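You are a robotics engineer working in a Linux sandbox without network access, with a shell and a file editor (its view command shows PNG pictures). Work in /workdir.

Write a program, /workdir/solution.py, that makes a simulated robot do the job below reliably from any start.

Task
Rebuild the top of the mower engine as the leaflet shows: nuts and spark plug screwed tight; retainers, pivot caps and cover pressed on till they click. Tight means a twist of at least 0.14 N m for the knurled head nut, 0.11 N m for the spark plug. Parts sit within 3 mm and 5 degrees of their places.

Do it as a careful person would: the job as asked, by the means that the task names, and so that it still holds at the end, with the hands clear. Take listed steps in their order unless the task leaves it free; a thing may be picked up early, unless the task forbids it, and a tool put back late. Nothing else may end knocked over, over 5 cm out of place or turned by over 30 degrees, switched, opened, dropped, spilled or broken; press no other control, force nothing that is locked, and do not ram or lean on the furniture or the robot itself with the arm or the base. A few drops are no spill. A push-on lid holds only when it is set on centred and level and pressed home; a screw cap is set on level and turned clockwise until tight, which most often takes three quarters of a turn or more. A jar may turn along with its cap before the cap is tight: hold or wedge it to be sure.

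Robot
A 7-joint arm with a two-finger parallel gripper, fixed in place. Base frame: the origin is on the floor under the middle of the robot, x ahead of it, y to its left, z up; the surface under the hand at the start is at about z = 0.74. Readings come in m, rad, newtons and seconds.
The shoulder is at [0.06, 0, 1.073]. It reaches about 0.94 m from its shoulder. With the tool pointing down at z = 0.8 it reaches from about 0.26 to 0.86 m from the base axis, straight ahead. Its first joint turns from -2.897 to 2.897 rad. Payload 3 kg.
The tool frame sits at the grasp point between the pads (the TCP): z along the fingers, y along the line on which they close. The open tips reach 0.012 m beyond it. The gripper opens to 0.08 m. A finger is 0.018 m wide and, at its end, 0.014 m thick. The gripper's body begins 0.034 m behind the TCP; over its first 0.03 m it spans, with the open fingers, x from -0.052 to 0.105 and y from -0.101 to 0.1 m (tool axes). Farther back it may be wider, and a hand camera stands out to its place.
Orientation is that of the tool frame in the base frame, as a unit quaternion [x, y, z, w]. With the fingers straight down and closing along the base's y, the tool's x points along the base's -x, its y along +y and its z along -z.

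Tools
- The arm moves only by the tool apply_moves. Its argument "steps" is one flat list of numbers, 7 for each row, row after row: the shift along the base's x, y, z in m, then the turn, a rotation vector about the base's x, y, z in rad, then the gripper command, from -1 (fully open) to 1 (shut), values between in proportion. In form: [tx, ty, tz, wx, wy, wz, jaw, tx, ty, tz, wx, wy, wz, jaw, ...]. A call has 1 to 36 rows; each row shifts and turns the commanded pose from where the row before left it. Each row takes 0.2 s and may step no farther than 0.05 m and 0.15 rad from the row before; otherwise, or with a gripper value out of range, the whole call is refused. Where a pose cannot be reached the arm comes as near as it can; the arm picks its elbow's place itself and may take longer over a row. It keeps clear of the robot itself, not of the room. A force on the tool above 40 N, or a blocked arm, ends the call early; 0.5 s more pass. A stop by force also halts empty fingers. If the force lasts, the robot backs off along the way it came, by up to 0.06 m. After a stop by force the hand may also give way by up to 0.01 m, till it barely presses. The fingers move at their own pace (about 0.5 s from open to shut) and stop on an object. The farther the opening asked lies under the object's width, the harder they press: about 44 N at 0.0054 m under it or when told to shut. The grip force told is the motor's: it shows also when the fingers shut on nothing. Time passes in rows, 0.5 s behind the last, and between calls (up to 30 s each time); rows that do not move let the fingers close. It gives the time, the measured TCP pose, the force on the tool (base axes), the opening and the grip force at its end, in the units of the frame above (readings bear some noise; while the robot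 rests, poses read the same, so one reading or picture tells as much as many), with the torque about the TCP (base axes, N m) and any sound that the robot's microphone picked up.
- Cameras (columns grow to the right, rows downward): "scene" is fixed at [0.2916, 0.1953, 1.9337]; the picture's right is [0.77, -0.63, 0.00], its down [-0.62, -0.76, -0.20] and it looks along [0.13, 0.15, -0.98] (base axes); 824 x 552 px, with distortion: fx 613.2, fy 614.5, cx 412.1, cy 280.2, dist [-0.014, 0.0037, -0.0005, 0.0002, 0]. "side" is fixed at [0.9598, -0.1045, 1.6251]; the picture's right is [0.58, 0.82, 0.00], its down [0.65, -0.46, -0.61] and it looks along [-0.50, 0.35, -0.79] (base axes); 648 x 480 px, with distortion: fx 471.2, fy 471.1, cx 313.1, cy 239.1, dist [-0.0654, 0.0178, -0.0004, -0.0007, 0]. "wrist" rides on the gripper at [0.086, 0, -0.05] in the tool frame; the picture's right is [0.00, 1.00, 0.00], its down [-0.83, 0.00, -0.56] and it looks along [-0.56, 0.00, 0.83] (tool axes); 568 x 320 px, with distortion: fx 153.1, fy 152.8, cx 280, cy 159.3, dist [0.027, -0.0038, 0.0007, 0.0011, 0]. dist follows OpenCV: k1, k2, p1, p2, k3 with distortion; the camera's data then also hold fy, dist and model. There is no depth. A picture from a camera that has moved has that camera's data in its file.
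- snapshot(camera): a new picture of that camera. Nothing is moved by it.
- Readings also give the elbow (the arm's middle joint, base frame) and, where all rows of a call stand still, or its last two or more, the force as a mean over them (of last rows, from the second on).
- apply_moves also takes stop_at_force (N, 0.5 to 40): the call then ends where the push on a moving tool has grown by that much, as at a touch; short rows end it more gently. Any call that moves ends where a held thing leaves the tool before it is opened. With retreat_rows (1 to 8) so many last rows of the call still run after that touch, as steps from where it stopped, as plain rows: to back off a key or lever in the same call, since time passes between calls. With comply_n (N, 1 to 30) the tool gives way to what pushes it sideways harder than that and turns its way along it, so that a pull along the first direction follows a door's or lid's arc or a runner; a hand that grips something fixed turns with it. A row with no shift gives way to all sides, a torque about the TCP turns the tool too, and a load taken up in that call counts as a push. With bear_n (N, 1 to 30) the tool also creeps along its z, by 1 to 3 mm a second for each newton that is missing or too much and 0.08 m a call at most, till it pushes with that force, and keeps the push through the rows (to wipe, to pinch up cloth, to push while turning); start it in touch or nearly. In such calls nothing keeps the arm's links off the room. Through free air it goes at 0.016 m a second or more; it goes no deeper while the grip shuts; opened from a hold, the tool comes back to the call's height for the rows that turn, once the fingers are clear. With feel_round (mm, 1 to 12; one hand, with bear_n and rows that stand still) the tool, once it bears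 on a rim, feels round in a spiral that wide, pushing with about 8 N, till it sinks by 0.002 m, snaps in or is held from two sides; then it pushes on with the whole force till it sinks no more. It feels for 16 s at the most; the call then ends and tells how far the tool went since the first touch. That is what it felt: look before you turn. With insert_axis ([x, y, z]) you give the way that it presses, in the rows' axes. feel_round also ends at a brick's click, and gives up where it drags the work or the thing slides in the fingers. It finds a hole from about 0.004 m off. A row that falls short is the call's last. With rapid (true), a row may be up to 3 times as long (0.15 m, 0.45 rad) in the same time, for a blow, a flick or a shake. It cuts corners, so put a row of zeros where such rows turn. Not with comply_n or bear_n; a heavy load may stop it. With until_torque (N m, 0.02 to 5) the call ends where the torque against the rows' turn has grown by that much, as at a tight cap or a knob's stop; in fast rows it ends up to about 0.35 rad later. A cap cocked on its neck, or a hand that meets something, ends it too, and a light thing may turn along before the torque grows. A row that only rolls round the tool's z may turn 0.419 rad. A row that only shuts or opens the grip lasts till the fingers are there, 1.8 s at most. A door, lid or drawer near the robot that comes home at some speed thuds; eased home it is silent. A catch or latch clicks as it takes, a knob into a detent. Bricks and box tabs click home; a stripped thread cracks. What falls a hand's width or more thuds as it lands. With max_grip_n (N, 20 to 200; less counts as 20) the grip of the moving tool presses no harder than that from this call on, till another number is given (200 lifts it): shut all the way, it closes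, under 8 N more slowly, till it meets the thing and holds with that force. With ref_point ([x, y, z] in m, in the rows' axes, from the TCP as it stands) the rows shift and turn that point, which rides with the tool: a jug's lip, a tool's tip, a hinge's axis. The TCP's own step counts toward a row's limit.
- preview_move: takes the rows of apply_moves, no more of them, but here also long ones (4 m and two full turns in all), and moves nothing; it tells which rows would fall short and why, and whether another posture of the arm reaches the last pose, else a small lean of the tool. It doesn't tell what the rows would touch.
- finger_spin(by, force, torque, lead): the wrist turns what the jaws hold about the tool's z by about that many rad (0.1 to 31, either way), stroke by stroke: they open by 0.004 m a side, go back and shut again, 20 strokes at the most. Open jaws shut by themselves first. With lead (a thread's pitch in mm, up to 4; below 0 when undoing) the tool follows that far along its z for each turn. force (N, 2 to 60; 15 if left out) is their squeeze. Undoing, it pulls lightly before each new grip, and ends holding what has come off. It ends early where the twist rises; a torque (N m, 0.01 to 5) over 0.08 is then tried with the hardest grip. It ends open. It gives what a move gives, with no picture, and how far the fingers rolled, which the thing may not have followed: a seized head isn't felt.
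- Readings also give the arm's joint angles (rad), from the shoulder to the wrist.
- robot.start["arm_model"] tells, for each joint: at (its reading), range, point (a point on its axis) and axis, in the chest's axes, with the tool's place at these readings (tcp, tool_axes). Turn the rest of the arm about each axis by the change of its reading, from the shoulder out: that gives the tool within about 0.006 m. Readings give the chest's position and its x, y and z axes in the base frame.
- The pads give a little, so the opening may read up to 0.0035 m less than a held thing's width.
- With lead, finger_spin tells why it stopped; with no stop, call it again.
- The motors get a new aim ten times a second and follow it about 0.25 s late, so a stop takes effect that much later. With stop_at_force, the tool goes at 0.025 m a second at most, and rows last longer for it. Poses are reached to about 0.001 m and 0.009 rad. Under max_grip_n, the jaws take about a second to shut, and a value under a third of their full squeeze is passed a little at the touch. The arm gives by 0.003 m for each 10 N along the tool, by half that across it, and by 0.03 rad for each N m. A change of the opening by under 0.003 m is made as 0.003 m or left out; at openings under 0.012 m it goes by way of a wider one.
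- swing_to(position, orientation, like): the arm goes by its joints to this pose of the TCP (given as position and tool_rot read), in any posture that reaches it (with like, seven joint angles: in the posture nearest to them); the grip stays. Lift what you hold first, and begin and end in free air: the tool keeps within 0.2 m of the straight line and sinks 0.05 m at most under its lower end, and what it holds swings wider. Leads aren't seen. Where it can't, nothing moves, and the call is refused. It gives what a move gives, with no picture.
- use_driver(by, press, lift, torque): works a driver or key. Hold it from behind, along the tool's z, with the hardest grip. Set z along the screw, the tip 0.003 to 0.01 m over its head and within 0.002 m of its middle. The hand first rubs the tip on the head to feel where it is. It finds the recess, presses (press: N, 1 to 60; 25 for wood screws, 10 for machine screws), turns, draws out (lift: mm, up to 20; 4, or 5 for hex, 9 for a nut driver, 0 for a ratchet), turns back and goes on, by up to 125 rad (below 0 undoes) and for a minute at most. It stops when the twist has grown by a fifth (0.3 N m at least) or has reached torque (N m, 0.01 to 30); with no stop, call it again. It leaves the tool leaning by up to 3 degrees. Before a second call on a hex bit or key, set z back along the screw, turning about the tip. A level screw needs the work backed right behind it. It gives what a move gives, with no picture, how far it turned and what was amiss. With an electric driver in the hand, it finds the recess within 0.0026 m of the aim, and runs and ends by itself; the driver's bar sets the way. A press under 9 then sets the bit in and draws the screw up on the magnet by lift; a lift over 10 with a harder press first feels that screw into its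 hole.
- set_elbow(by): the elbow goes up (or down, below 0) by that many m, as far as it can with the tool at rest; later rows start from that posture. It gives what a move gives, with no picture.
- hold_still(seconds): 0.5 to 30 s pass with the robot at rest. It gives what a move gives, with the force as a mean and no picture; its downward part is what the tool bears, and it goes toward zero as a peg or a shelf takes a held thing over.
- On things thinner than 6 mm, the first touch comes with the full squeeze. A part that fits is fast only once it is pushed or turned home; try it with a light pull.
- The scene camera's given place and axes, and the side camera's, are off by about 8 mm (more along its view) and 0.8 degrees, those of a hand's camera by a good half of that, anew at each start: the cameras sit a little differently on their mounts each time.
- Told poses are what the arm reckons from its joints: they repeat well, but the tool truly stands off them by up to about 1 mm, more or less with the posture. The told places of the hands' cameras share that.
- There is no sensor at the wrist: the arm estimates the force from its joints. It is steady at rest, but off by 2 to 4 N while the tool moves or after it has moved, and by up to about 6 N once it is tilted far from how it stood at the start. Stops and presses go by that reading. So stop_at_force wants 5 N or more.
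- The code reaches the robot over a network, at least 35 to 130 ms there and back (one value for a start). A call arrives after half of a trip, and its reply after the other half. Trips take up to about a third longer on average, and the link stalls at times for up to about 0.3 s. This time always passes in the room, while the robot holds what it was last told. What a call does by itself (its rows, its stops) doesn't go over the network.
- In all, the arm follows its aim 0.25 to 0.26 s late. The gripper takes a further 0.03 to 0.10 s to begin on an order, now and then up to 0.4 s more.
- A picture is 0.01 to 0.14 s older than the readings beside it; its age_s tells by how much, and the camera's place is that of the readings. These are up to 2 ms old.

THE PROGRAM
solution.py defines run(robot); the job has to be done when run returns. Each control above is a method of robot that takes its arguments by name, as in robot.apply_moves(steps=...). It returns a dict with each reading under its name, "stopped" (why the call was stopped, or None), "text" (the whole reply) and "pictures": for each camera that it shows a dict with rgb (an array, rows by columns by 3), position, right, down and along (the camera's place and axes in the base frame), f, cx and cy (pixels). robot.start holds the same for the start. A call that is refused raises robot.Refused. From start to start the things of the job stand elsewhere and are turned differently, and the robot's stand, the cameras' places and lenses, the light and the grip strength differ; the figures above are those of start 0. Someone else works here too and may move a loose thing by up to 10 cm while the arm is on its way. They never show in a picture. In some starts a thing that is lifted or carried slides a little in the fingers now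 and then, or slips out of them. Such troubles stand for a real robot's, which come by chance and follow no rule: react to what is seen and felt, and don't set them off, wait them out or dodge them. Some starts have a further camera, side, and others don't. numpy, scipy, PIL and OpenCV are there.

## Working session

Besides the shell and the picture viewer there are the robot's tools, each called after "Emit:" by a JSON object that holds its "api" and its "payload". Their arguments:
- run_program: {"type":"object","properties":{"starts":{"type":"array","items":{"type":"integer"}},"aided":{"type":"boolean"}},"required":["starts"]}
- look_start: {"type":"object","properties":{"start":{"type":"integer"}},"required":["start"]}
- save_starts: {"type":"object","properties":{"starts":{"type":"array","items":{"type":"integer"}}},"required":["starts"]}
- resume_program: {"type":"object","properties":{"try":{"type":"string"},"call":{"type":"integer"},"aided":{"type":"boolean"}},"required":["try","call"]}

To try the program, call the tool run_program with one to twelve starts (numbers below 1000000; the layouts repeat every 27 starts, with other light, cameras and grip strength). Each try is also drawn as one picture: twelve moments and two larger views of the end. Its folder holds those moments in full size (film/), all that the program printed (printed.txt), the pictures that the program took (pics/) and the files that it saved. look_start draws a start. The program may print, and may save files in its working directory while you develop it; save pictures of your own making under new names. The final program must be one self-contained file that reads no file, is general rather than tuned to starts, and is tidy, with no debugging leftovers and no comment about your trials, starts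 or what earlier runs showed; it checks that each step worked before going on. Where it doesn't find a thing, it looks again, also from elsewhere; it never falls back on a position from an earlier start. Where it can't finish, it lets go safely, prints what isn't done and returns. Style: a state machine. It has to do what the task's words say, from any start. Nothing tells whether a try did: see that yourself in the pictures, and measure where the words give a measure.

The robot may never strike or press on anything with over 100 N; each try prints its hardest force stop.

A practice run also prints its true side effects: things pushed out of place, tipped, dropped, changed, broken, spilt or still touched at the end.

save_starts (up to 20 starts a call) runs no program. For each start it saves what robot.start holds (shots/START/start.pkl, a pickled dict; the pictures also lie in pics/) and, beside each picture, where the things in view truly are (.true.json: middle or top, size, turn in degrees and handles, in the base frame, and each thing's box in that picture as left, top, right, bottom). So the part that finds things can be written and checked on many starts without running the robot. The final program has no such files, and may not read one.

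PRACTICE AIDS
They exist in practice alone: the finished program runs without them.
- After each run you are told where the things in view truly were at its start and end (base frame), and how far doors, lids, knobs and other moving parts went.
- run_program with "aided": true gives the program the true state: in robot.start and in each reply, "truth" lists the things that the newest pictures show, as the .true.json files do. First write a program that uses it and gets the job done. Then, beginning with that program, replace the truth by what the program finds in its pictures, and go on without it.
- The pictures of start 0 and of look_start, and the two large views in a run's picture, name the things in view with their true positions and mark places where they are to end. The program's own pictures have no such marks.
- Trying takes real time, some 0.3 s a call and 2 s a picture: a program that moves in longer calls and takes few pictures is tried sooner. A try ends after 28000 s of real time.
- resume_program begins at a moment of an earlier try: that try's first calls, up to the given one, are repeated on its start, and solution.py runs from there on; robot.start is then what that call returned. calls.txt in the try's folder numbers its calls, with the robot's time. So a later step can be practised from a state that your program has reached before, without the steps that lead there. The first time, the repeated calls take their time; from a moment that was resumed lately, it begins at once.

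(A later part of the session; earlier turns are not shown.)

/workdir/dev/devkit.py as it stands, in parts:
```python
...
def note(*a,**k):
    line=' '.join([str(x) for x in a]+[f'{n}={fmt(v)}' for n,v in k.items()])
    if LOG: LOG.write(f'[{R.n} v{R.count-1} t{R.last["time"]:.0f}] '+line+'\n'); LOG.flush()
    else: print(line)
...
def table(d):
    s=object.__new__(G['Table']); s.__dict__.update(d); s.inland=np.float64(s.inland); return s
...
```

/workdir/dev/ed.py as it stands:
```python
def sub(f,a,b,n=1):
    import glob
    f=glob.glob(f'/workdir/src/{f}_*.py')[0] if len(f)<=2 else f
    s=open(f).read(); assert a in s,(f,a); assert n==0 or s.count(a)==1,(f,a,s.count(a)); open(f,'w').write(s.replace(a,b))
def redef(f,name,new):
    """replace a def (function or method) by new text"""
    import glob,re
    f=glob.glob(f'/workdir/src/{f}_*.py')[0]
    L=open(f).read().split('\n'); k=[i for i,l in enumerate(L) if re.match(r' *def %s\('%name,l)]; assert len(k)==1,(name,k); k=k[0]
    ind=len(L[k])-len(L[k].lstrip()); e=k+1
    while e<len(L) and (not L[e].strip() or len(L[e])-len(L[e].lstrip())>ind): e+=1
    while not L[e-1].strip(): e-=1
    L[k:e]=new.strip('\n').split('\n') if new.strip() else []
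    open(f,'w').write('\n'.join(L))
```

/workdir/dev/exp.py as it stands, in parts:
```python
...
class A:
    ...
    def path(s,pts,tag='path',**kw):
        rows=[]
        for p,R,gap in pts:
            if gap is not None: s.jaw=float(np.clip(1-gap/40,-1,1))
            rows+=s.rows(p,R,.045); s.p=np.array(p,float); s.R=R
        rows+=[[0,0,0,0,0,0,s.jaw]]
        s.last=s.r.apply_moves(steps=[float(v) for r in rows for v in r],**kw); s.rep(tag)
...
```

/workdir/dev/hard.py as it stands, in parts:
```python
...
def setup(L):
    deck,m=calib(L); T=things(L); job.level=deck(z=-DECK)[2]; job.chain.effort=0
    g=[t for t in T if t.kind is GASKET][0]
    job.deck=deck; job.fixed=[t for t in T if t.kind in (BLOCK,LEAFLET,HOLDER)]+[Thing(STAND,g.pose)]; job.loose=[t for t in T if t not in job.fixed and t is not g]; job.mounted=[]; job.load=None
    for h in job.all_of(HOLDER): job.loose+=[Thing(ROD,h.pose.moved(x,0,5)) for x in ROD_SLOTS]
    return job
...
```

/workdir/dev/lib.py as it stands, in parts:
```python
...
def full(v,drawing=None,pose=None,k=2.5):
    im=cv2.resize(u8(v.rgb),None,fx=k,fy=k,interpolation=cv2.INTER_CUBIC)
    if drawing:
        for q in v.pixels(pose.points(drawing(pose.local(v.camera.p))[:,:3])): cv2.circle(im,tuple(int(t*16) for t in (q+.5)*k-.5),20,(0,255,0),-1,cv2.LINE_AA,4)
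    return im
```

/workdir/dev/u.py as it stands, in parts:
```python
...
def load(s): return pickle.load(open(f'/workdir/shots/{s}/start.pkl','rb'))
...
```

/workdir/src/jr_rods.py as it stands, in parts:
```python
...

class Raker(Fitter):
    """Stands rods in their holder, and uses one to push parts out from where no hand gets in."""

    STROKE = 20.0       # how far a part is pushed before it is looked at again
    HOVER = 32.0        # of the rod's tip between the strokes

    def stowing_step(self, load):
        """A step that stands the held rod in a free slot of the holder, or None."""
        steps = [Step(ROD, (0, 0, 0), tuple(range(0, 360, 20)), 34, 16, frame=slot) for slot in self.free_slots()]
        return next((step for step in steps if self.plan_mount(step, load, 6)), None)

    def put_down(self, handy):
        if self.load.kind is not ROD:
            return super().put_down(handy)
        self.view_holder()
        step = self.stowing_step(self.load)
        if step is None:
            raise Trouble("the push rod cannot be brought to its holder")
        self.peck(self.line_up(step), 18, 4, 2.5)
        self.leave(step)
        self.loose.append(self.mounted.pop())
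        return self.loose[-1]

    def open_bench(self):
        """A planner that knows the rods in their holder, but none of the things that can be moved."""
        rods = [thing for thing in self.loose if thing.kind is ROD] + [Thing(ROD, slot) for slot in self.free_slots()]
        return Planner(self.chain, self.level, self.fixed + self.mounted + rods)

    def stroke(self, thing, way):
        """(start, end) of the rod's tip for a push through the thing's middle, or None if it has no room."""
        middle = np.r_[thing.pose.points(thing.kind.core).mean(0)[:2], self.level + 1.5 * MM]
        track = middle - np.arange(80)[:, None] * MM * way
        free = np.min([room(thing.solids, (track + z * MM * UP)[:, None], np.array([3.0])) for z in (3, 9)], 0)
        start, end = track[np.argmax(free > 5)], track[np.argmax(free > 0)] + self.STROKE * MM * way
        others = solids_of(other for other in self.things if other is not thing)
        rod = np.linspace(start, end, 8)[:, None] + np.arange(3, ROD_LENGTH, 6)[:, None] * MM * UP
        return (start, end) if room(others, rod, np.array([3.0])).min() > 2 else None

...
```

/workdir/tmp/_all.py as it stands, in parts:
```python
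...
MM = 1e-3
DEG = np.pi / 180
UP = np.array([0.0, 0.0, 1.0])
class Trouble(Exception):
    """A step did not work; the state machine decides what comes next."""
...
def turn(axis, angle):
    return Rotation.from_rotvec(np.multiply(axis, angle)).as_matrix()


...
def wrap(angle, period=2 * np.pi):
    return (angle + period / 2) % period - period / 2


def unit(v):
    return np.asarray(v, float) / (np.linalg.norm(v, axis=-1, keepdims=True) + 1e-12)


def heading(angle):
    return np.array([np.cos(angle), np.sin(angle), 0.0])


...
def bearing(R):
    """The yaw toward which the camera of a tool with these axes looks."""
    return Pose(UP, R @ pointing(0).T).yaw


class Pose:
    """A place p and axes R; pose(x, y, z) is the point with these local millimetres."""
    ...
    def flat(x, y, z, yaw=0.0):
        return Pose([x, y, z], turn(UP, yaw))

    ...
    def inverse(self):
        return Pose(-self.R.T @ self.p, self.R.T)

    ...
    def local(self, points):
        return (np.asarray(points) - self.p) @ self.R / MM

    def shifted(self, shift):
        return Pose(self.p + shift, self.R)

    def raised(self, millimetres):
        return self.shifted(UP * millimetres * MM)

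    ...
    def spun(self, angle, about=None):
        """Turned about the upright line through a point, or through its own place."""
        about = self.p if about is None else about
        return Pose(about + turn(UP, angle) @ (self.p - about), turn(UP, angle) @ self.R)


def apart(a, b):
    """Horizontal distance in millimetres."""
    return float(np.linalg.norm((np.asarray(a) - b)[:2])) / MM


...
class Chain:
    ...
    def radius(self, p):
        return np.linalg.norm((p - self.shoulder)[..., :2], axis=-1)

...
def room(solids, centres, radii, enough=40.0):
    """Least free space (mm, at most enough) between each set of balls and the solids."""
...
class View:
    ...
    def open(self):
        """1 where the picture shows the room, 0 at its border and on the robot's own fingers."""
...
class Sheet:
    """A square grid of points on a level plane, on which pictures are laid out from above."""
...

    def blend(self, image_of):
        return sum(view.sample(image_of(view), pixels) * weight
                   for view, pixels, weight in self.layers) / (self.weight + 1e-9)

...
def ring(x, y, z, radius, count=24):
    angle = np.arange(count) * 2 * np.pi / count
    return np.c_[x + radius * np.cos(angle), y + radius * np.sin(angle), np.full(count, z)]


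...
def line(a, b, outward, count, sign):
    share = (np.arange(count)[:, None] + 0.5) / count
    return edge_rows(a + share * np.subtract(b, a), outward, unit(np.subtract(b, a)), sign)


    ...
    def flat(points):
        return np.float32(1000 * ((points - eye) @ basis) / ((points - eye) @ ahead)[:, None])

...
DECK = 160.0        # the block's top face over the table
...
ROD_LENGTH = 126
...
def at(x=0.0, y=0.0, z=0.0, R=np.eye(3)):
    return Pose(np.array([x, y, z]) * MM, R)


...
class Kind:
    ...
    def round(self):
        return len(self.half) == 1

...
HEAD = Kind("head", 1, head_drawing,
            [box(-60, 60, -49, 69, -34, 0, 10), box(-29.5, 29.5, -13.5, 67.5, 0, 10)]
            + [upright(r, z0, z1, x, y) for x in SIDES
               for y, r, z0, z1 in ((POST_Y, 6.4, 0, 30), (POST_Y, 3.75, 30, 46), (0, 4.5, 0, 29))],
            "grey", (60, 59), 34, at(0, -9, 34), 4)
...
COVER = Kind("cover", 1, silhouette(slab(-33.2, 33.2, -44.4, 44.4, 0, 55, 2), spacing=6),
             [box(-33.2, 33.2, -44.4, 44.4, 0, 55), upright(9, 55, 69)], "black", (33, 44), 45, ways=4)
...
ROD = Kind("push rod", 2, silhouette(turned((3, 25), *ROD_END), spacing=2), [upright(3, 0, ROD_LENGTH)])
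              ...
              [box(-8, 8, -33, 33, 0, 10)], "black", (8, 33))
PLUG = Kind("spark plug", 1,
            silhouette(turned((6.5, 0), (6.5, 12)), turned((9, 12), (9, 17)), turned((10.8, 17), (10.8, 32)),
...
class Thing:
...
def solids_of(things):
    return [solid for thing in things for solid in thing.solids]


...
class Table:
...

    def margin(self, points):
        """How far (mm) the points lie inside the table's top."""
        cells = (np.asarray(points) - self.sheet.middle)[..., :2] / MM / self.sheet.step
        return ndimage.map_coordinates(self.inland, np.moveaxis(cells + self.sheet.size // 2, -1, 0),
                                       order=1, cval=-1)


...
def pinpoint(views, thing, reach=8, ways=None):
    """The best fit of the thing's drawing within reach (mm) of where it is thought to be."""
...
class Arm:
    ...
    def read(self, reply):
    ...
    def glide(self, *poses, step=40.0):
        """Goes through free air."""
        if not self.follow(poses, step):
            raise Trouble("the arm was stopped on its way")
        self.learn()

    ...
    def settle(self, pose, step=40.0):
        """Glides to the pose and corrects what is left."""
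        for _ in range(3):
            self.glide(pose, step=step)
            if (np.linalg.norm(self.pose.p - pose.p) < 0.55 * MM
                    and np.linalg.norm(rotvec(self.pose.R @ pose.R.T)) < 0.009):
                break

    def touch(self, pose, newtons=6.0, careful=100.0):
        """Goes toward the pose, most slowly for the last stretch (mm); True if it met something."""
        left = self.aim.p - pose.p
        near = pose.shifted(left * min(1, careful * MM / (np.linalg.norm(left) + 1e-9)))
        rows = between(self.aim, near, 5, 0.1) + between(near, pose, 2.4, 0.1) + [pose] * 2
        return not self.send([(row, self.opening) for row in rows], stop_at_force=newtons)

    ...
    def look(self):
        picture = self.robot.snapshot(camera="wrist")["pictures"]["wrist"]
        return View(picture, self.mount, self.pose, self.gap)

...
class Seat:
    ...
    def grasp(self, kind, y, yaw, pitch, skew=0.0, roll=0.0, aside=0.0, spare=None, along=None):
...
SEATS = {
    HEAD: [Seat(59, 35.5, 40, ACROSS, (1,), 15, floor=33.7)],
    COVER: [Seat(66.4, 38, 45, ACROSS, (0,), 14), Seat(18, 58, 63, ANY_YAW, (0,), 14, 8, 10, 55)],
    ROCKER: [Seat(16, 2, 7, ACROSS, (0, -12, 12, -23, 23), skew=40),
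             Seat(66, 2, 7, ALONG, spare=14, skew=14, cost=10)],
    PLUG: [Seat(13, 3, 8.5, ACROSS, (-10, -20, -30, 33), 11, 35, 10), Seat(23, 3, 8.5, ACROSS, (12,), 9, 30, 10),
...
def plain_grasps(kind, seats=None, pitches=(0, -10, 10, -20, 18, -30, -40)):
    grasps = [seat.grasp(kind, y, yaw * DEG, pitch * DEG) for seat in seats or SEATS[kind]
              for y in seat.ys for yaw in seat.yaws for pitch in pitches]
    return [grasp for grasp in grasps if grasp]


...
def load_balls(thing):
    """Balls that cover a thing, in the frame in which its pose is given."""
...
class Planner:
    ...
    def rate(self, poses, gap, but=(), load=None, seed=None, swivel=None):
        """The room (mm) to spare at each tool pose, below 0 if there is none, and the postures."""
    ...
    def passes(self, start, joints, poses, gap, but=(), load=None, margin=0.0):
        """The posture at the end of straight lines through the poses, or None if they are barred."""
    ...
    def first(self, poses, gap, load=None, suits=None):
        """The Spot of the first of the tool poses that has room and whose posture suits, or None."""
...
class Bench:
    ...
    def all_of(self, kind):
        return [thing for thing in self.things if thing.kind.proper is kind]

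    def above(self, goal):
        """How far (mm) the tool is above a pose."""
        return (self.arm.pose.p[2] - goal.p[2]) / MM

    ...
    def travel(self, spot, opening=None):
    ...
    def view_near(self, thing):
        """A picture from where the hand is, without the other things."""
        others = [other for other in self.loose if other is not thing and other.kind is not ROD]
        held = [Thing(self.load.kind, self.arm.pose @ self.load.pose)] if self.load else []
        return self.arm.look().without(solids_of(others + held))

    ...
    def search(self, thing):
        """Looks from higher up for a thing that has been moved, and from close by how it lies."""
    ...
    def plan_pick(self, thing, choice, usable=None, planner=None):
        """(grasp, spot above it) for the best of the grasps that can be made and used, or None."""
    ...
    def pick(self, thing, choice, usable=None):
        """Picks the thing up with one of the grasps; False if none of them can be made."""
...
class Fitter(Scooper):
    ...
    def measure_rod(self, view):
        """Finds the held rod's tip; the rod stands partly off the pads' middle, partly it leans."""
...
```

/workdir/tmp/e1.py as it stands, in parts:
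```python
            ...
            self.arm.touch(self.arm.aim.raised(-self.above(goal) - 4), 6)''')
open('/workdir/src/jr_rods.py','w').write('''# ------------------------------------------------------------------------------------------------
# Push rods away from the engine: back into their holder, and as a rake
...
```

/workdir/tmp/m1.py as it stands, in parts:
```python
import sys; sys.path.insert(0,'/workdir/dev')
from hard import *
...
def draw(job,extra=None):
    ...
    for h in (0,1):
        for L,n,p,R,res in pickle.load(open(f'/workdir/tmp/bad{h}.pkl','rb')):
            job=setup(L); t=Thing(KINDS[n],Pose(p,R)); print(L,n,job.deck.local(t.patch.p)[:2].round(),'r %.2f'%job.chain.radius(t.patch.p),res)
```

View /workdir/tmp/a.png

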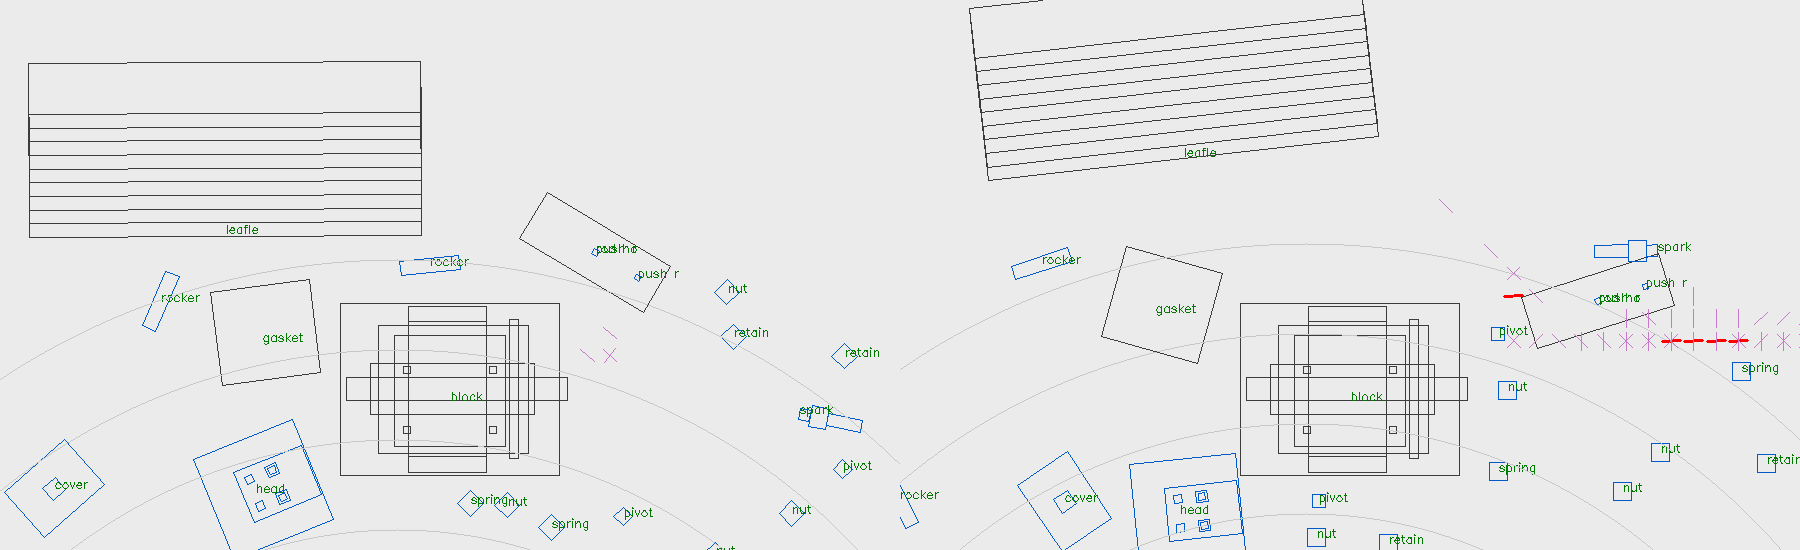

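```bash
cd /workdir && cat > tmp/e2.py <<'E'
import sys; sys.path.insert(0,'/workdir/dev')
from ed import *
s=open('/workdir/src/jr_rods.py').read()
a=s.index('    def stroke(self'); 
s=s[:a]+'''    def course(self, thing):
        """A function that tells how hard it is to get from points to a place where the thing can be taken."""
        sheet, kind, planner = Sheet([], thing.patch.p, 360, 6.0), thing.kind, self.open_bench()
        points, others = sheet.points, solids_of(other for other in self.things if other is not thing)
        free = room(others, points.reshape(-1, 1, 3) + 5 * MM * UP, np.zeros(1)).reshape(points.shape[:2])
        toll = (np.interp(np.minimum(free, self.table.margin(points) - 15), [4, 12, 30], [60, 4, 1])
                + np.interp(self.chain.radius(points), [0.84, 0.92], [0, 4]))
        grasps = plain_grasps(kind, pitches=(0, -20, 18, -40))

        def handy(point):
            poses = [Pose.flat(*point, thing.patch.yaw + yaw) @ kind.rest for yaw in (0, np.pi / 2)[:len(kind.half)]]
            return all(planner.rate([pose @ grasp.tool for grasp in grasps], [grasp.opening for grasp in grasps],
                                    swivel=0.0)[0].max() > 2 for pose in poses)

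        efforts = cheapest_ways(toll, (sheet.size // 2,) * 2)
        cells = [cell for cell in itertools.product(range(2, sheet.size, 5), repeat=2) if toll[cell] < 2]
        goal = next((cell for cell in sorted(cells, key=efforts.item)[:160] if handy(points[cell])), None)
        if goal is None:
            return None
        note("course", goal=self.deck.local(points[goal]), effort=efforts[goal])
        efforts = cheapest_ways(toll, goal)
        return lambda places: sheet.read(efforts, places, efforts.max())

    def plan_stroke(self, thing, point, way, load):
        """(spot above it, the rod's tip at the start and at the end) for a push at a point, or None."""
        planner, held, azimuth = self.planner, load.pose.inverse(), self.chain.azimuth(point)
        others = solids_of(other for other in self.things if other is not thing)
        track = np.r_[point[:2], self.level + 1.5 * MM] + np.arange(-45, 10)[:, None] * MM * way
        yaws = bearing(self.arm.pose.R) + np.array(sorted(range(-160, 181, 20), key=abs)) * DEG
        for lean in (0, 15, 30, -15, 42):
            slant = turn(np.cross(heading(azimuth), UP), lean * DEG)
            shaft = (3 * UP + np.outer(np.arange(0, ROD_LENGTH, 3), slant[:, 2])) * MM
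            free = room(thing.solids, track[:, None] + shaft, np.array([3.0]))
            start, end = track[np.argmax(free < 5)], track[np.argmax(free <= max(free.min(), 0))] + STROKE * MM * way
            if free[0] < 5 or room(others, np.linspace(start, end, 8)[:, None] + shaft, np.array([3.0])).min() < 2:
                continue

            def suits(top, joints):
                down = top.raised(-self.HOVER)
                return planner.passes(top, joints, [down, down.shifted(end - start), top.shifted(end - start)],
                                      6) is not None

            spot = planner.first([Pose(start + shaft[0] + self.HOVER * MM * UP, slant @ turn(UP, yaw - bearing(held.R)))
                                  @ at(z=-3) @ held for yaw in yaws], 6, load, suits)
            if spot:
                return spot, start, end
        return None

    def best_stroke(self, thing, course, load):
        """(plan, pose of the thing afterwards) for the push that takes its front end farthest, or None."""
        kind = thing.kind
        reach = 0.0 if kind.round else 0.85 * max(kind.half) * np.eye(3)[np.argmax(kind.half)]

        def effort(pose):
            return course(Thing(kind, pose).patch.points(np.outer([1, -1], reach * np.ones(3)))).min()

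        for point, way, after in sorted(pushes(thing), key=lambda push: effort(push[2]))[:8]:
            plan = self.plan_stroke(thing, point, way, load)
            if plan:
                return plan, after
        return None

    def push(self, thing, plan, after):
        """Gives the thing one stroke with the held rod, and finds it again."""
        arm, (spot, start, end) = self.arm, plan
        self.travel(spot)
        self.measure_rod(arm.look())
        tool = arm.aim.shifted(start + 3 * MM * UP - (arm.aim @ self.load.pose)(z=3))
        arm.settle(tool.raised(self.HOVER))
        if arm.touch(tool, 5, 10):
            note("rake touch", above=self.above(tool))
            if self.above(tool) > 6:
                raise Trouble(f"the push rod met something beside the {thing.kind.name}")
            tool = tool.raised(self.above(tool) + 1)
        arm.settle(tool)
        stopped = arm.touch(tool.shifted(end - start), 7)
        clear = arm.aim.shifted(4 * MM * unit(start - end))
        arm.glide(clear, clear.raised(self.HOVER), step=12)
        was = thing.patch  # DEVONLY
        thing.pose = after
        found = pinpoint([self.view_near(thing)], thing, 14, 1 if thing.kind.round else 12)
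        note("pushed", stopped=stopped, lean=(arm.pose @ self.load.pose).tilt / DEG, way=unit(end - start) @ self.deck.R, match=found.match, seen=found.seen, at=self.deck.local(Thing(thing.kind, found.pose).patch.p)[:2], moved=(Thing(thing.kind, found.pose).patch.p - was.p) @ self.deck.R / MM, turned=wrap(Thing(thing.kind, found.pose).patch.yaw - was.yaw, np.pi) / DEG, want=wrap(thing.patch.yaw - was.yaw) / DEG)
        if found.match > 0.55:
            thing.pose = found.pose
        else:
            self.search(thing)

    def rake(self, thing):
        """Pushes a small thing out of its corner with one of the rods; False if that cannot be done."""
        rods = [rod for rod in self.loose if rod.kind is ROD]
        course = rods and thing.kind not in (HEAD, COVER, ROD) and self.course(thing)
        grasps = plain_grasps(ROD, pitches=(0, 18, -20))

        def usable(grasp):
            return self.best_stroke(thing, course, Thing(ROD, grasp.held.inverse()))

        if not (course and any(self.pick(rod, grasps, usable) for rod in rods)):
            return False
        for _ in range(30):
            stroke = self.best_stroke(thing, course, self.load)
            if stroke is None:
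                break
            self.push(thing, *stroke)
            if self.plan_pick(thing, plain_grasps(thing.kind), planner=self.open_bench()):
                break
        self.put_down(None)
        return True


'''
s=s.replace('''class Raker(Fitter):''','''STROKE = 20.0       # how far a part is pushed before it is looked at again


def cheapest_ways(toll, cell):
    """For each cell of a grid, the least sum of tolls on a way between it and the given one."""
    sums = np.full(toll.shape, 1e6)
    sums[cell] = 0
    for _ in range(2 * len(toll)):
        straight = ndimage.minimum_filter(sums, footprint=ndimage.generate_binary_structure(2, 1))
        sums = np.minimum(sums, np.minimum(straight + toll, ndimage.minimum_filter(sums, 3) + 1.41 * toll))
    return sums


def pushes(thing):
    """Yields (point on its outline, way, pose afterwards) for pushes that do not glance off a thing."""
    patch, kind = thing.patch, thing.kind
    for out in ring(0, 0, 0, 1, 24 if kind.round else 4):
        along = np.cross(UP, out)
        deep, wide = (kind.half[0], 0) if kind.round else abs(np.array([out, along])[:, :2]) @ kind.half
        for offset, slew in itertools.product((0, -0.7, 0.7) if wide > 20 else (0,), (0, -20, 20) if wide else (0,)):
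            lever, way = patch.R @ (deep * out + offset * wide * along), turn(UP, slew * DEG) @ patch.R @ -out
            spin = STROKE * np.cross(lever, way)[2] / (lever @ lever + 20 ** 2)
            point = patch.p + lever * MM
            yield point, way, thing.pose.spun(spin, point).shifted(STROKE * MM * way)


class Raker(Fitter):''').replace('''    STROKE = 20.0       # how far a part is pushed before it is looked at again
''','')
open('/workdir/src/jr_rods.py','w').write(s)
sub('c','''    def blend(self, image_of):''','''    def read(self, image, points, beyond):
        """The values that an image on the grid has at these points."""
        cells = (np.asarray(points) - self.middle)[..., :2] / MM / self.step + self.size // 2
        return ndimage.map_coordinates(image, np.moveaxis(cells, -1, 0), order=1, cval=beyond)

    def blend(self, image_of):''')
redef('f','margin','''
    def margin(self, points):
        """How far (mm) the points lie inside the table's top."""
        return self.sheet.read(self.inland, points, -1)
''')
E
python tmp/e2.py && cat > tmp/m3.py <<'E'
import sys; sys.path.insert(0,'/workdir/dev'); sys.path.insert(0,'/workdir/tmp')
from m1 import *
class Tb:
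    def margin(self,p): return np.full(np.shape(p)[:-1],99.)
cases=[(11,'rocker',None,None),(12,'spark plug',None,None)]+[b[:4] for h in (0,1) for b in pickle.load(open(f'/workdir/tmp/bad{h}.pkl','rb'))]
dice=np.random.default_rng(0)
for k in map(int,sys.argv[1:]):
    L,n,p,R=cases[k]
    job=setup(L); job.table=Tb()
    if p is None: t=max([t for t in job.loose if t.kind.name==n],key=lambda t:job.deck.local(t.pose.p)[1])
    else:
        t=Thing(KINDS[n],Pose(p,R)); job.loose=[o for o in job.loose if o.kind is ROD or apart(o.pose.p,p)>70]+[t]
    im=draw(job); at0=job.deck.local(t.patch.p)[:2].round()
    t0=time.time(); c=job.course(t); t1=time.time(); pl=None; res='no course'; i=0
    if c:
        res='no pick'
        for rod in job.all_of(ROD):
            job.chain.effort=0
            try: pl=job.plan_pick(rod,plain_grasps(ROD,pitches=(0,18,-20)),lambda g: job.best_stroke(t,c,Thing(ROD,g.held.inverse())))
            except Trouble: print('effort')
            if pl: break
    t2=time.time(); leans=[]
    if pl:
        job.loose.remove(rod); load=Thing(ROD,pl[0].held.inverse()); res='too many'
        for i in range(30):
            job.chain.effort=0
            s=job.best_stroke(t,c,load)
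            if not s: res='no stroke'; break
            leans.append(round((s[0][0].pose@load.pose).tilt/DEG)); job.arm.pose=s[0][0].pose
            t.pose=s[1].spun(dice.normal()*8*DEG,Thing(t.kind,s[1]).patch.p).shifted(np.r_[dice.normal(size=2)*.002,0])
            a,b=[job.deck.local(t.patch(0,q)) for q in (-t.kind.half[-1],t.kind.half[-1])]
            cv2.line(im,(int(450+a[0]*.9),int(400-a[1]*.9)),(int(450+b[0]*.9),int(400-b[1]*.9)),(255,0,0),1)
            if job.plan_pick(t,plain_grasps(t.kind),planner=job.open_bench()): res='OK'; break
    print(k,L,n,at0,res,i+1,pl and pl[0].cost,leans,job.deck.local(t.patch.p)[:2].round(),'%.0f %.0f %.0f'%(t1-t0,t2-t1,time.time()-t2),flush=True)
    cv2.imwrite(f'/workdir/tmp/m{k}.png',im[...,::-1])
E
(timeout 550 python tmp/m3.py 0 2 4 6 8 10 12 14 & timeout 550 python tmp/m3.py 1 3 5 7 9 11 13 15; wait); python -c "
import cv2,numpy as np
cv2.imwrite('/workdir/tmp/a.png',np.hstack([cv2.imread('/workdir/tmp/m%d.png'%L)[:550] for L in (0,1)]))"
```

```text
course goal=(235.4,-2.7,-160.0) effort=100.5
1 12 spark plug [307. 165.] no stroke 6 9.0 [0, 15, 15, 15, 15] [361. 136.] 1 0 4
course goal=(178.8,66.7,-160.0) effort=4.2
3 11 retainer [179.  92.] OK 2 9.0 [0, 0] [180.  52.] 0 0 0
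course goal=(121.2,215.7,-160.0) effort=21.9
5 2 retainer [ 13. 174.] OK 6 9.0 [15, 15, 0, 0, 0, 0] [122. 218.] 1 1 4
course goal=(132.1,138.6,-160.0) effort=18.3
7 2 pivot cap [ 54. 216.] OK 5 9.0 [0, 0, 0, 0, 0] [116. 153.] 1 0 2
course goal=(149.5,194.7,-160.0) effort=14.9
9 12 pivot cap [ 71. 212.] OK 4 9.0 [0, 0, 0, 0] [145. 194.] 1 0 2
course goal=(189.2,73.2,-160.0) effort=26.1
11 5 spark plug [321. 121.] OK 6 0.0 [15, 15, 15, 15, 15, 15] [230. 105.] 0 0 2
course goal=(210.9,17.4,-160.0) effort=67.7
0 11 rocker [-22. 149.] no stroke 4 10.0 [15, 15, 15] [ -1. 142.] 1 12 20
course goal=(-166.8,156.3,-160.0) effort=31.8
2 11 nut [-18. 160.] no stroke 2 9.0 [15] [-37. 151.] 1 0 7
course goal=(192.1,63.8,-160.0) effort=43.3
4 11 pivot cap [ 86. 153.] OK 7 9.0 [15, 15, 0, 0, 0, 0, 0] [193.  65.] 0 1 5
course goal=(179.7,16.2,-160.0) effort=70.9
6 11 spark plug [-53. 148.] no stroke 3 9.0 [0, 15] [-28. 155.] 1 5 13
course goal=(162.4,165.5,-160.0) effort=18.8
8 5 pivot cap [ 54. 154.] no stroke 2 0.0 [0] [ 69. 160.] 1 0 10
course goal=(-163.9,165.5,-160.0) effort=28.2
10 2 retainer [ -2. 184.] OK 5 9.0 [0, 0, 0, 0, 0] [-104.  164.] 2 0 2
course goal=(412.5,127.3,-160.0) effort=38.4
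effort
effort
13 26 pivot cap [370. 195.] no pick 1 None [] [370. 195.] 0 109 0
course goal=(210.3,59.3,-160.0) effort=53.4
15 11 pivot cap [ 41. 170.] no stroke 2 9.0 [15] [ 54. 156.] 1 0 7
course goal=(-47.8,-133.4,-160.0) effort=3.8
effort
effort
12 9 spring [ -36. -115.] no pick 1 None [] [ -36. -115.] 0 273 0
course goal=(168.4,161.6,-160.0) effort=32.8
14 12 pivot cap [270. 180.] OK 4 9.0 [15, 0, 0, 0] [190. 163.] 0 0 2
```

View /workdir/tmp/a.png

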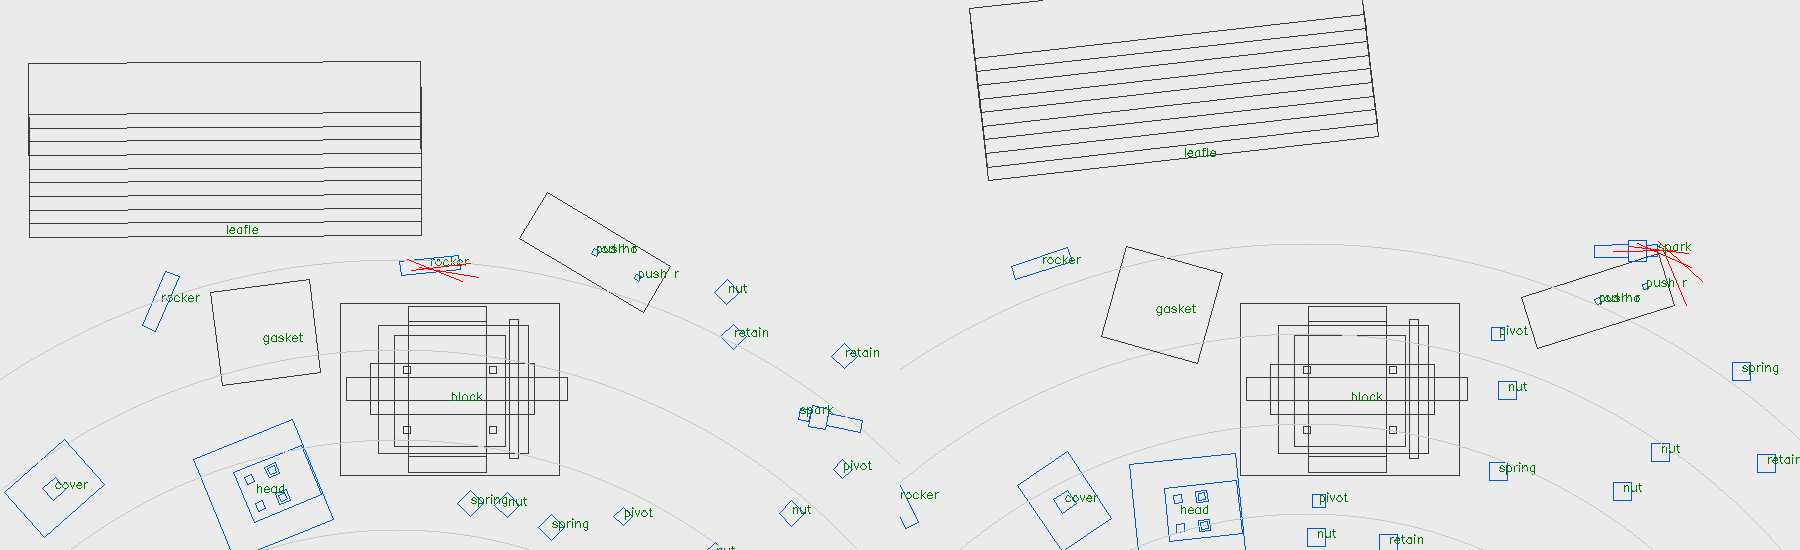

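```bash
cd /workdir && cat > tmp/m5.py <<'E'
import sys; sys.path.insert(0,'/workdir/dev'); sys.path.insert(0,'/workdir/tmp')
from m1 import *
job=setup(11); pl=job.planner
seat=SEATS[ROD][0]
for xy in ((-60,150),(-30,135),(-30,160),(0,150),(30,140),(30,180)):
    tip=job.deck(*xy,-DECK+1.5); az=job.chain.azimuth(tip)
    print(xy,'r %.3f'%job.chain.radius(tip))
    for gp in (18,0,-10,-20,-30,-40):
        held=seat.grasp(ROD,0,90*DEG,gp*DEG).held; row=[]
        for lean in (-15,-7,0,7,15,22,30):
            P=[]; 
            for side in (0,-15,15):
              slant=turn(np.cross(heading(az),UP),lean*DEG)@turn(heading(az),side*DEG)
              P+=[Pose(tip,slant@turn(UP,az+y*DEG-bearing(held.R)))@held for y in range(0,360,15)]
            sp=np.max([pl.rate(P,6,swivel=s)[0] for s in (0,.45,-.45)],0); job.chain.effort=0
            k=np.argmax(sp[:24]); row.append('%4.0f(%3d)%4.0f'%(sp[k],k*15,sp.max()))
        print('  gp',gp,'\t',' |'.join(row))
E
python tmp/m5.py
```

```text
(-60, 150) r 0.794
  gp 18 	  -10( 60) -10 |  12(330)  29 |  -4(270)  14 |  -1(255)   8 |  -2(195)  19 | -13(240)   8 | -22(270)  -2
  gp 0 	  -10( 45) -10 | -14(210) -11 |   4( 60)  29 |  -0(180)  19 | -15(240)   8 | -27( 75)  -5 | -35(180) -16
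  gp -10 	  -13(225) -10 |   3(150)  18 |  11(180)  18 |   8( 60)  25 |  -5( 60)  18 | -18( 60)   1 | -27( 75) -14
  gp -20 	  -14(150) -13 |  11(150)  18 |   7(225)  18 |  17( 60)  17 |   4( 60)  21 | -13( 60)   9 | -25( 90)  -9
  gp -30 	    3(150)  19 |  12(165)  24 |  -1( 90)  15 |  10( 75)  10 |  13( 60)  21 |  -7( 75)  16 | -19(  0)   4
  gp -40 	   20(225)  20 |   1(165)  14 |  -8(105)   2 |   1( 90)  12 |  15( 60)  22 |  -2( 90)  14 | -19( 60)   6
(-30, 135) r 0.780
  gp 18 	  -12( 90)   9 |  -5( 75)   7 |  -7(255)   3 |   8(195)   8 |  -4(180)  -4 | -17(180) -11 | -28(180) -18
  gp 0 	  -16(135) -12 | -12(195) -10 |   6(180)  15 |  -9(180)   4 | -20(180) -13 | -32(195) -19 | -42(240) -26
  gp -10 	  -13(210) -12 |  14(165)  14 |  -3( 60)   9 |   2( 30)  12 | -13( 30)  -3 | -25( 45) -12 | -37(345) -20
  gp -20 	    8(150)  26 |   7(180)  12 |  -5( 75)  -0 |  13( 30)  13 |  -6( 30)   5 | -17( 15) -12 | -31( 45) -15
  gp -30 	   16(165)  16 |  -4(165)   6 | -11( 90)  -1 |  -5( 60)  16 |   0( 30)   7 | -15( 30)  -2 | -23(  0) -14
  gp -40 	    7(165)  15 | -12(210)  -0 |  -9( 90)  -3 |  -9( 75)  14 |  -7( 60)   7 | -13( 15)  -6 | -18(  0) -11
(-30, 160) r 0.805
  gp 18 	  -11(330) -10 |   4(330)  10 |  -6(330)   6 | -12(135)  -0 |   2(180)   7 | -14(180)  -7 | -28(180) -17
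  gp 0 	  -14( 75) -14 | -11(225) -11 |   9(150)   9 |   8(180)  13 | -16(180)  -5 | -29(225) -10 | -42(240) -21
  gp -10 	  -10( 45) -10 | -11(210) -11 |  17(165)  17 |   4( 45)  17 | -10( 45)   5 | -24( 45)  -6 | -37( 60) -23
  gp -20 	  -11(270) -11 |  12(150)  28 |  10(180)  19 |  -1( 60)   3 |   3( 30)  14 | -12( 30)  -0 | -31( 45) -17
  gp -30 	   -1(165)  26 |  18(195)  18 |  -2(165)  11 | -11( 75)   1 |  11( 45)  22 |  -1( 30)   9 | -18( 30)  -8
  gp -40 	    9(195)  12 |  -2(150)  12 | -10(285)  -3 | -17(300)  -7 |  -9( 75)  11 |   6( 45)   8 | -16( 15)   4
(0, 150) r 0.796
  gp 18 	  -10(255) -10 |  -4(315)   4 | -11(255)  -2 | -12(135)  -3 |  -3(180)  -3 | -14(180) -14 | -28(180) -26
  gp 0 	  -12(195) -11 | -11(195) -11 |  19(180)  19 |  -1(180)   2 | -20(180) -16 | -32(180) -25 | -46(165) -35
  gp -10 	  -11(150) -11 |  29(165)  29 |  10(180)  12 |   1( 15)  11 | -15( 15)  -6 | -29( 30) -18 | -40(330) -29
  gp -20 	  -11( 45) -11 |  21(165)  21 |   2(165)   5 | -11(315)  -9 |   1( 15)   1 | -14( 15) -13 | -35( 30) -22
  gp -30 	   22(165)  22 |  10(165)  15 | -11( 75)  -9 | -13( 60) -12 | -13( 45)   8 |   1(  0)   1 | -19(  0) -19
  gp -40 	   10(150)  16 | -12(  0)  -5 | -15(285) -12 | -17(300)  -9 | -17(315)   4 | -15( 45)  -5 |  -8(  0)  -8
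(30, 140) r 0.789
  gp 18 	  -10(345) -10 |  -4( 60)   1 | -15( 45)  -7 |  -8(135)  -4 |  -4(180)  -4 | -14(180) -13 | -28(180) -26
  gp 0 	  -11(240) -10 | -99(  0) -11 |   9(180)  10 |  -8(180)  -2 | -20(180) -17 | -32(180) -23 | -46(165) -32
  gp -10 	  -11(120) -11 |  21(180)  22 |   0(180)   4 |   1(345)   5 | -15(345)  -8 | -29(330) -22 | -43(315) -24
  gp -20 	   30(180)  30 |  12(165)  15 |  -8(165)  -2 |  -7(315)  14 |  -1(345)  -1 | -15(  0) -15 | -32(330) -22
  gp -30 	   25(165)  26 |   1(165)   2 | -17(195) -10 | -10( 45)  -8 |  -2(330)   2 |  -8(  0)  -8 | -22(  0) -14
  gp -40 	    8(195)  14 | -11(270)  -6 | -15(270) -10 | -10( 45)   0 | -15(300)   2 |  -9(330)  -9 | -16(  0) -12
(30, 180) r 0.829
  gp 18 	  -10(195) -10 | -10(135) -10 |   9( 45)   9 | -13( 45)  -5 |  15(150)  15 |  -1(180)   4 | -24(180) -17
  gp 0 	  -16(255) -14 | -13(240) -13 | -99(  0) -11 |  27(180)  28 |   4(180)   8 | -17(180)  -9 | -34(180) -27
  gp -10 	  -13(225) -13 | -12(150) -12 |  35(180)  35 |  18(165)  19 |  -8(165)   9 | -24(150)  -7 | -39( 30) -24
  gp -20 	  -11(240) -11 |  32(180)  32 |  28(180)  28 |   7(165)   8 |   0(315)  16 | -12(330)   3 | -30(315) -21
  gp -30 	  -18( 90) -11 |  20(180)  20 |  -1(225)  13 | -11( 75)  -5 | -19( 60) -10 |   3(330)   7 | -15(330) -10
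  gp -40 	   13(180)  13 |  13(225)  13 |  -8(225)  -8 | -14(285) -10 | -13( 60)  -7 |  -7(300)  -7 |  -1(330)  -1
```

```bash
cd /workdir && cat > tmp/e3.py <<'E'
import sys; sys.path.insert(0,'/workdir/dev')
from ed import *
redef('jr','plan_stroke','''
    def plan_stroke(self, thing, point, way, load):
        """(spot above it, the rod's tip at the start and at the end) for a push at a point, or None."""
        planner, held, outward = self.planner, load.pose.inverse(), heading(self.chain.azimuth(point))
        others = solids_of(other for other in self.things if other is not thing)
        track = np.r_[point[:2], self.level + 4.5 * MM] + np.arange(-45, 10)[:, None] * MM * way
        yaws = bearing(self.arm.pose.R) - bearing(held.R) + np.array(sorted(range(-160, 181, 20), key=abs)) * DEG
        strokes = {}
        for lean, aside in sorted(itertools.product(range(-15, 41, 5), (0, -14, 14)), key=np.linalg.norm):
            slant = turn(np.cross(outward, UP) * lean + outward * aside, DEG)
            shaft = np.outer(np.arange(0, ROD_LENGTH, 3), slant[:, 2]) * MM
            free = room(thing.solids, track[:, None] + shaft, np.array([3.0]))
            start, end = track[np.argmax(free < 5)], track[np.argmax(free <= max(free.min(), 0))] + STROKE * MM * way
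            if free[0] > 5 and room(others, np.linspace(start, end, 8)[:, None] + shaft, np.array([3.0])).min() > 2:
                strokes |= {Pose(start, slant @ turn(UP, yaw)) @ at(z=-3) @ held: (start, end) for yaw in yaws}
        if not strokes:
            return None
        spare = np.minimum(*(planner.rate([tool.shifted(share * (end - start)) for tool, (start, end) in strokes.items()],
                                          6, swivel=0.0)[0] for share in (0, 1)))
        tops = {tool.raised(self.HOVER): ends for (tool, ends), free in zip(strokes.items(), spare) if free > 2}

        def suits(top, joints):
            down, shift = top.raised(-self.HOVER), np.subtract(*tops[top][::-1])
            return planner.passes(top, joints, [down, down.shifted(shift), top.shifted(shift)], 6) is not None

        spot = tops and planner.first(list(tops), 6, load, suits)
        return (spot, *tops[spot.pose]) if spot else None
''')
redef('jr','best_stroke','''
    def best_stroke(self, thing, course, load):
        """(plan, pose of the thing afterwards) for the push that takes its front end farthest, or None."""
        kind, others = thing.kind, solids_of(other for other in self.things if other is not thing)
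        ends = np.outer([1, -1], np.eye(3)[np.argmax(kind.half)]) * 0.85 * max(kind.half) * (not kind.round)

        def effort(push):
            there = Thing(kind, push[2])
            free = room(others, load_balls(there)[None, :, :3] * MM, np.zeros(1), 4.0)[0]
            return course(there.patch.points(ends)).min() - free / 2

        for point, way, after in sorted(pushes(thing), key=effort)[:8]:
            plan = self.plan_stroke(thing, point, way, load)
            if plan:
                return plan, after
        return None
''')
sub('jr','''start + 3 * MM * UP - (arm.aim''','''start - (arm.aim''')
sub('jr','''        grasps = plain_grasps(ROD, pitches=(0, 18, -20))

        def usable(grasp):
            return self.best_stroke(thing, course, Thing(ROD, grasp.held.inverse()))

        if not (course and any(self.pick(rod, grasps, usable) for rod in rods)):
            return False
''','''        choices = (plain_grasps(ROD, pitches=(pitch,)) for pitch in (-10, -20, -30, 0) if course)
        if not any(self.pick(rod, grasps) for grasps in choices
                   if self.best_stroke(thing, course, Thing(ROD, grasps[0].held.inverse())) for rod in rods):
            return False
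''')
sub('/workdir/tmp/m3.py','''        for rod in job.all_of(ROD):
            job.chain.effort=0
            try: pl=job.plan_pick(rod,plain_grasps(ROD,pitches=(0,18,-20)),lambda g: job.best_stroke(t,c,Thing(ROD,g.held.inverse())))
            except Trouble: print('effort')
            if pl: break
''','''        for pitch,rod in itertools.product((-10,-20,-30,0),job.all_of(ROD)):
            job.chain.effort=0; G=plain_grasps(ROD,pitches=(pitch,))
            pl=job.best_stroke(t,c,Thing(ROD,G[0].held.inverse())) and job.plan_pick(rod,G)
            if pl: break
''')
E
python tmp/e3.py; (timeout 550 python tmp/m3.py 0 2 4 6 8 10 12 14 & timeout 550 python tmp/m3.py 1 3 5 7 9 11 13 15; wait) | grep -v course; python -c "
import cv2,numpy as np
cv2.imwrite('/workdir/tmp/a.png',np.hstack([cv2.imread('/workdir/tmp/m%d.png'%L)[:550] for L in (0,1)]))"
```

```text
1 12 spark plug [307. 165.] OK 7 20.0 [5, 10, 15, 10, 21, 15, 15] [397. 109.] 1 1 5
3 11 retainer [179.  92.] OK 2 5.0 [0, 0] [189.  55.] 0 1 2
0 11 rocker [-22. 149.] OK 14 5.0 [0, 0, 0, 5, 5, 0, 5, 14, 0, 0, 0, 0, 0, 0] [175.  82.] 1 1 10
2 11 nut [-18. 160.] OK 6 5.0 [0, 0, 0, 0, 0, 0] [-135.  152.] 1 1 5
5 2 retainer [ 13. 174.] OK 6 10.0 [0, 0, 0, 0, 0, 0] [118. 213.] 1 2 6
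4 11 pivot cap [ 86. 153.] OK 7 5.0 [0, 0, 0, 0, 0, 0, 0] [185.  76.] 0 1 7
7 2 pivot cap [ 54. 216.] OK 5 10.0 [0, 0, 0, 0, 0] [118. 149.] 1 2 5
9 12 pivot cap [ 71. 212.] OK 4 20.0 [5, 5, 0, 5] [142. 194.] 1 1 5
6 11 spark plug [-53. 148.] OK 14 5.0 [0, 0, 5, 5, 5, 0, 0, 0, 0, 0, 0, 0, 0, 0] [164.  65.] 0 1 10
11 5 spark plug [321. 121.] OK 4 20.0 [10, 0, 10, 10] [260. 104.] 0 1 4
13 26 pivot cap [370. 195.] OK 3 5.0 [10, 10, 10] [400. 152.] 0 1 2
8 5 pivot cap [ 54. 154.] OK 6 20.0 [0, 0, 0, 0, 0, 0] [171. 168.] 1 1 6
15 11 pivot cap [ 41. 170.] OK 10 5.0 [0, 0, 0, 0, 0, 0, 0, 0, 0, 0] [197.  69.] 1 1 9
10 2 retainer [ -2. 184.] OK 6 10.0 [0, 0, 0, 0, 0, 0] [-110.  166.] 1 2 6
12 9 spring [ -36. -115.] OK 1 5.0 [14] [ -55. -120.] 0 3 3
14 12 pivot cap [270. 180.] OK 4 20.0 [10, 5, 5, 0] [190. 164.] 0 1 4
```

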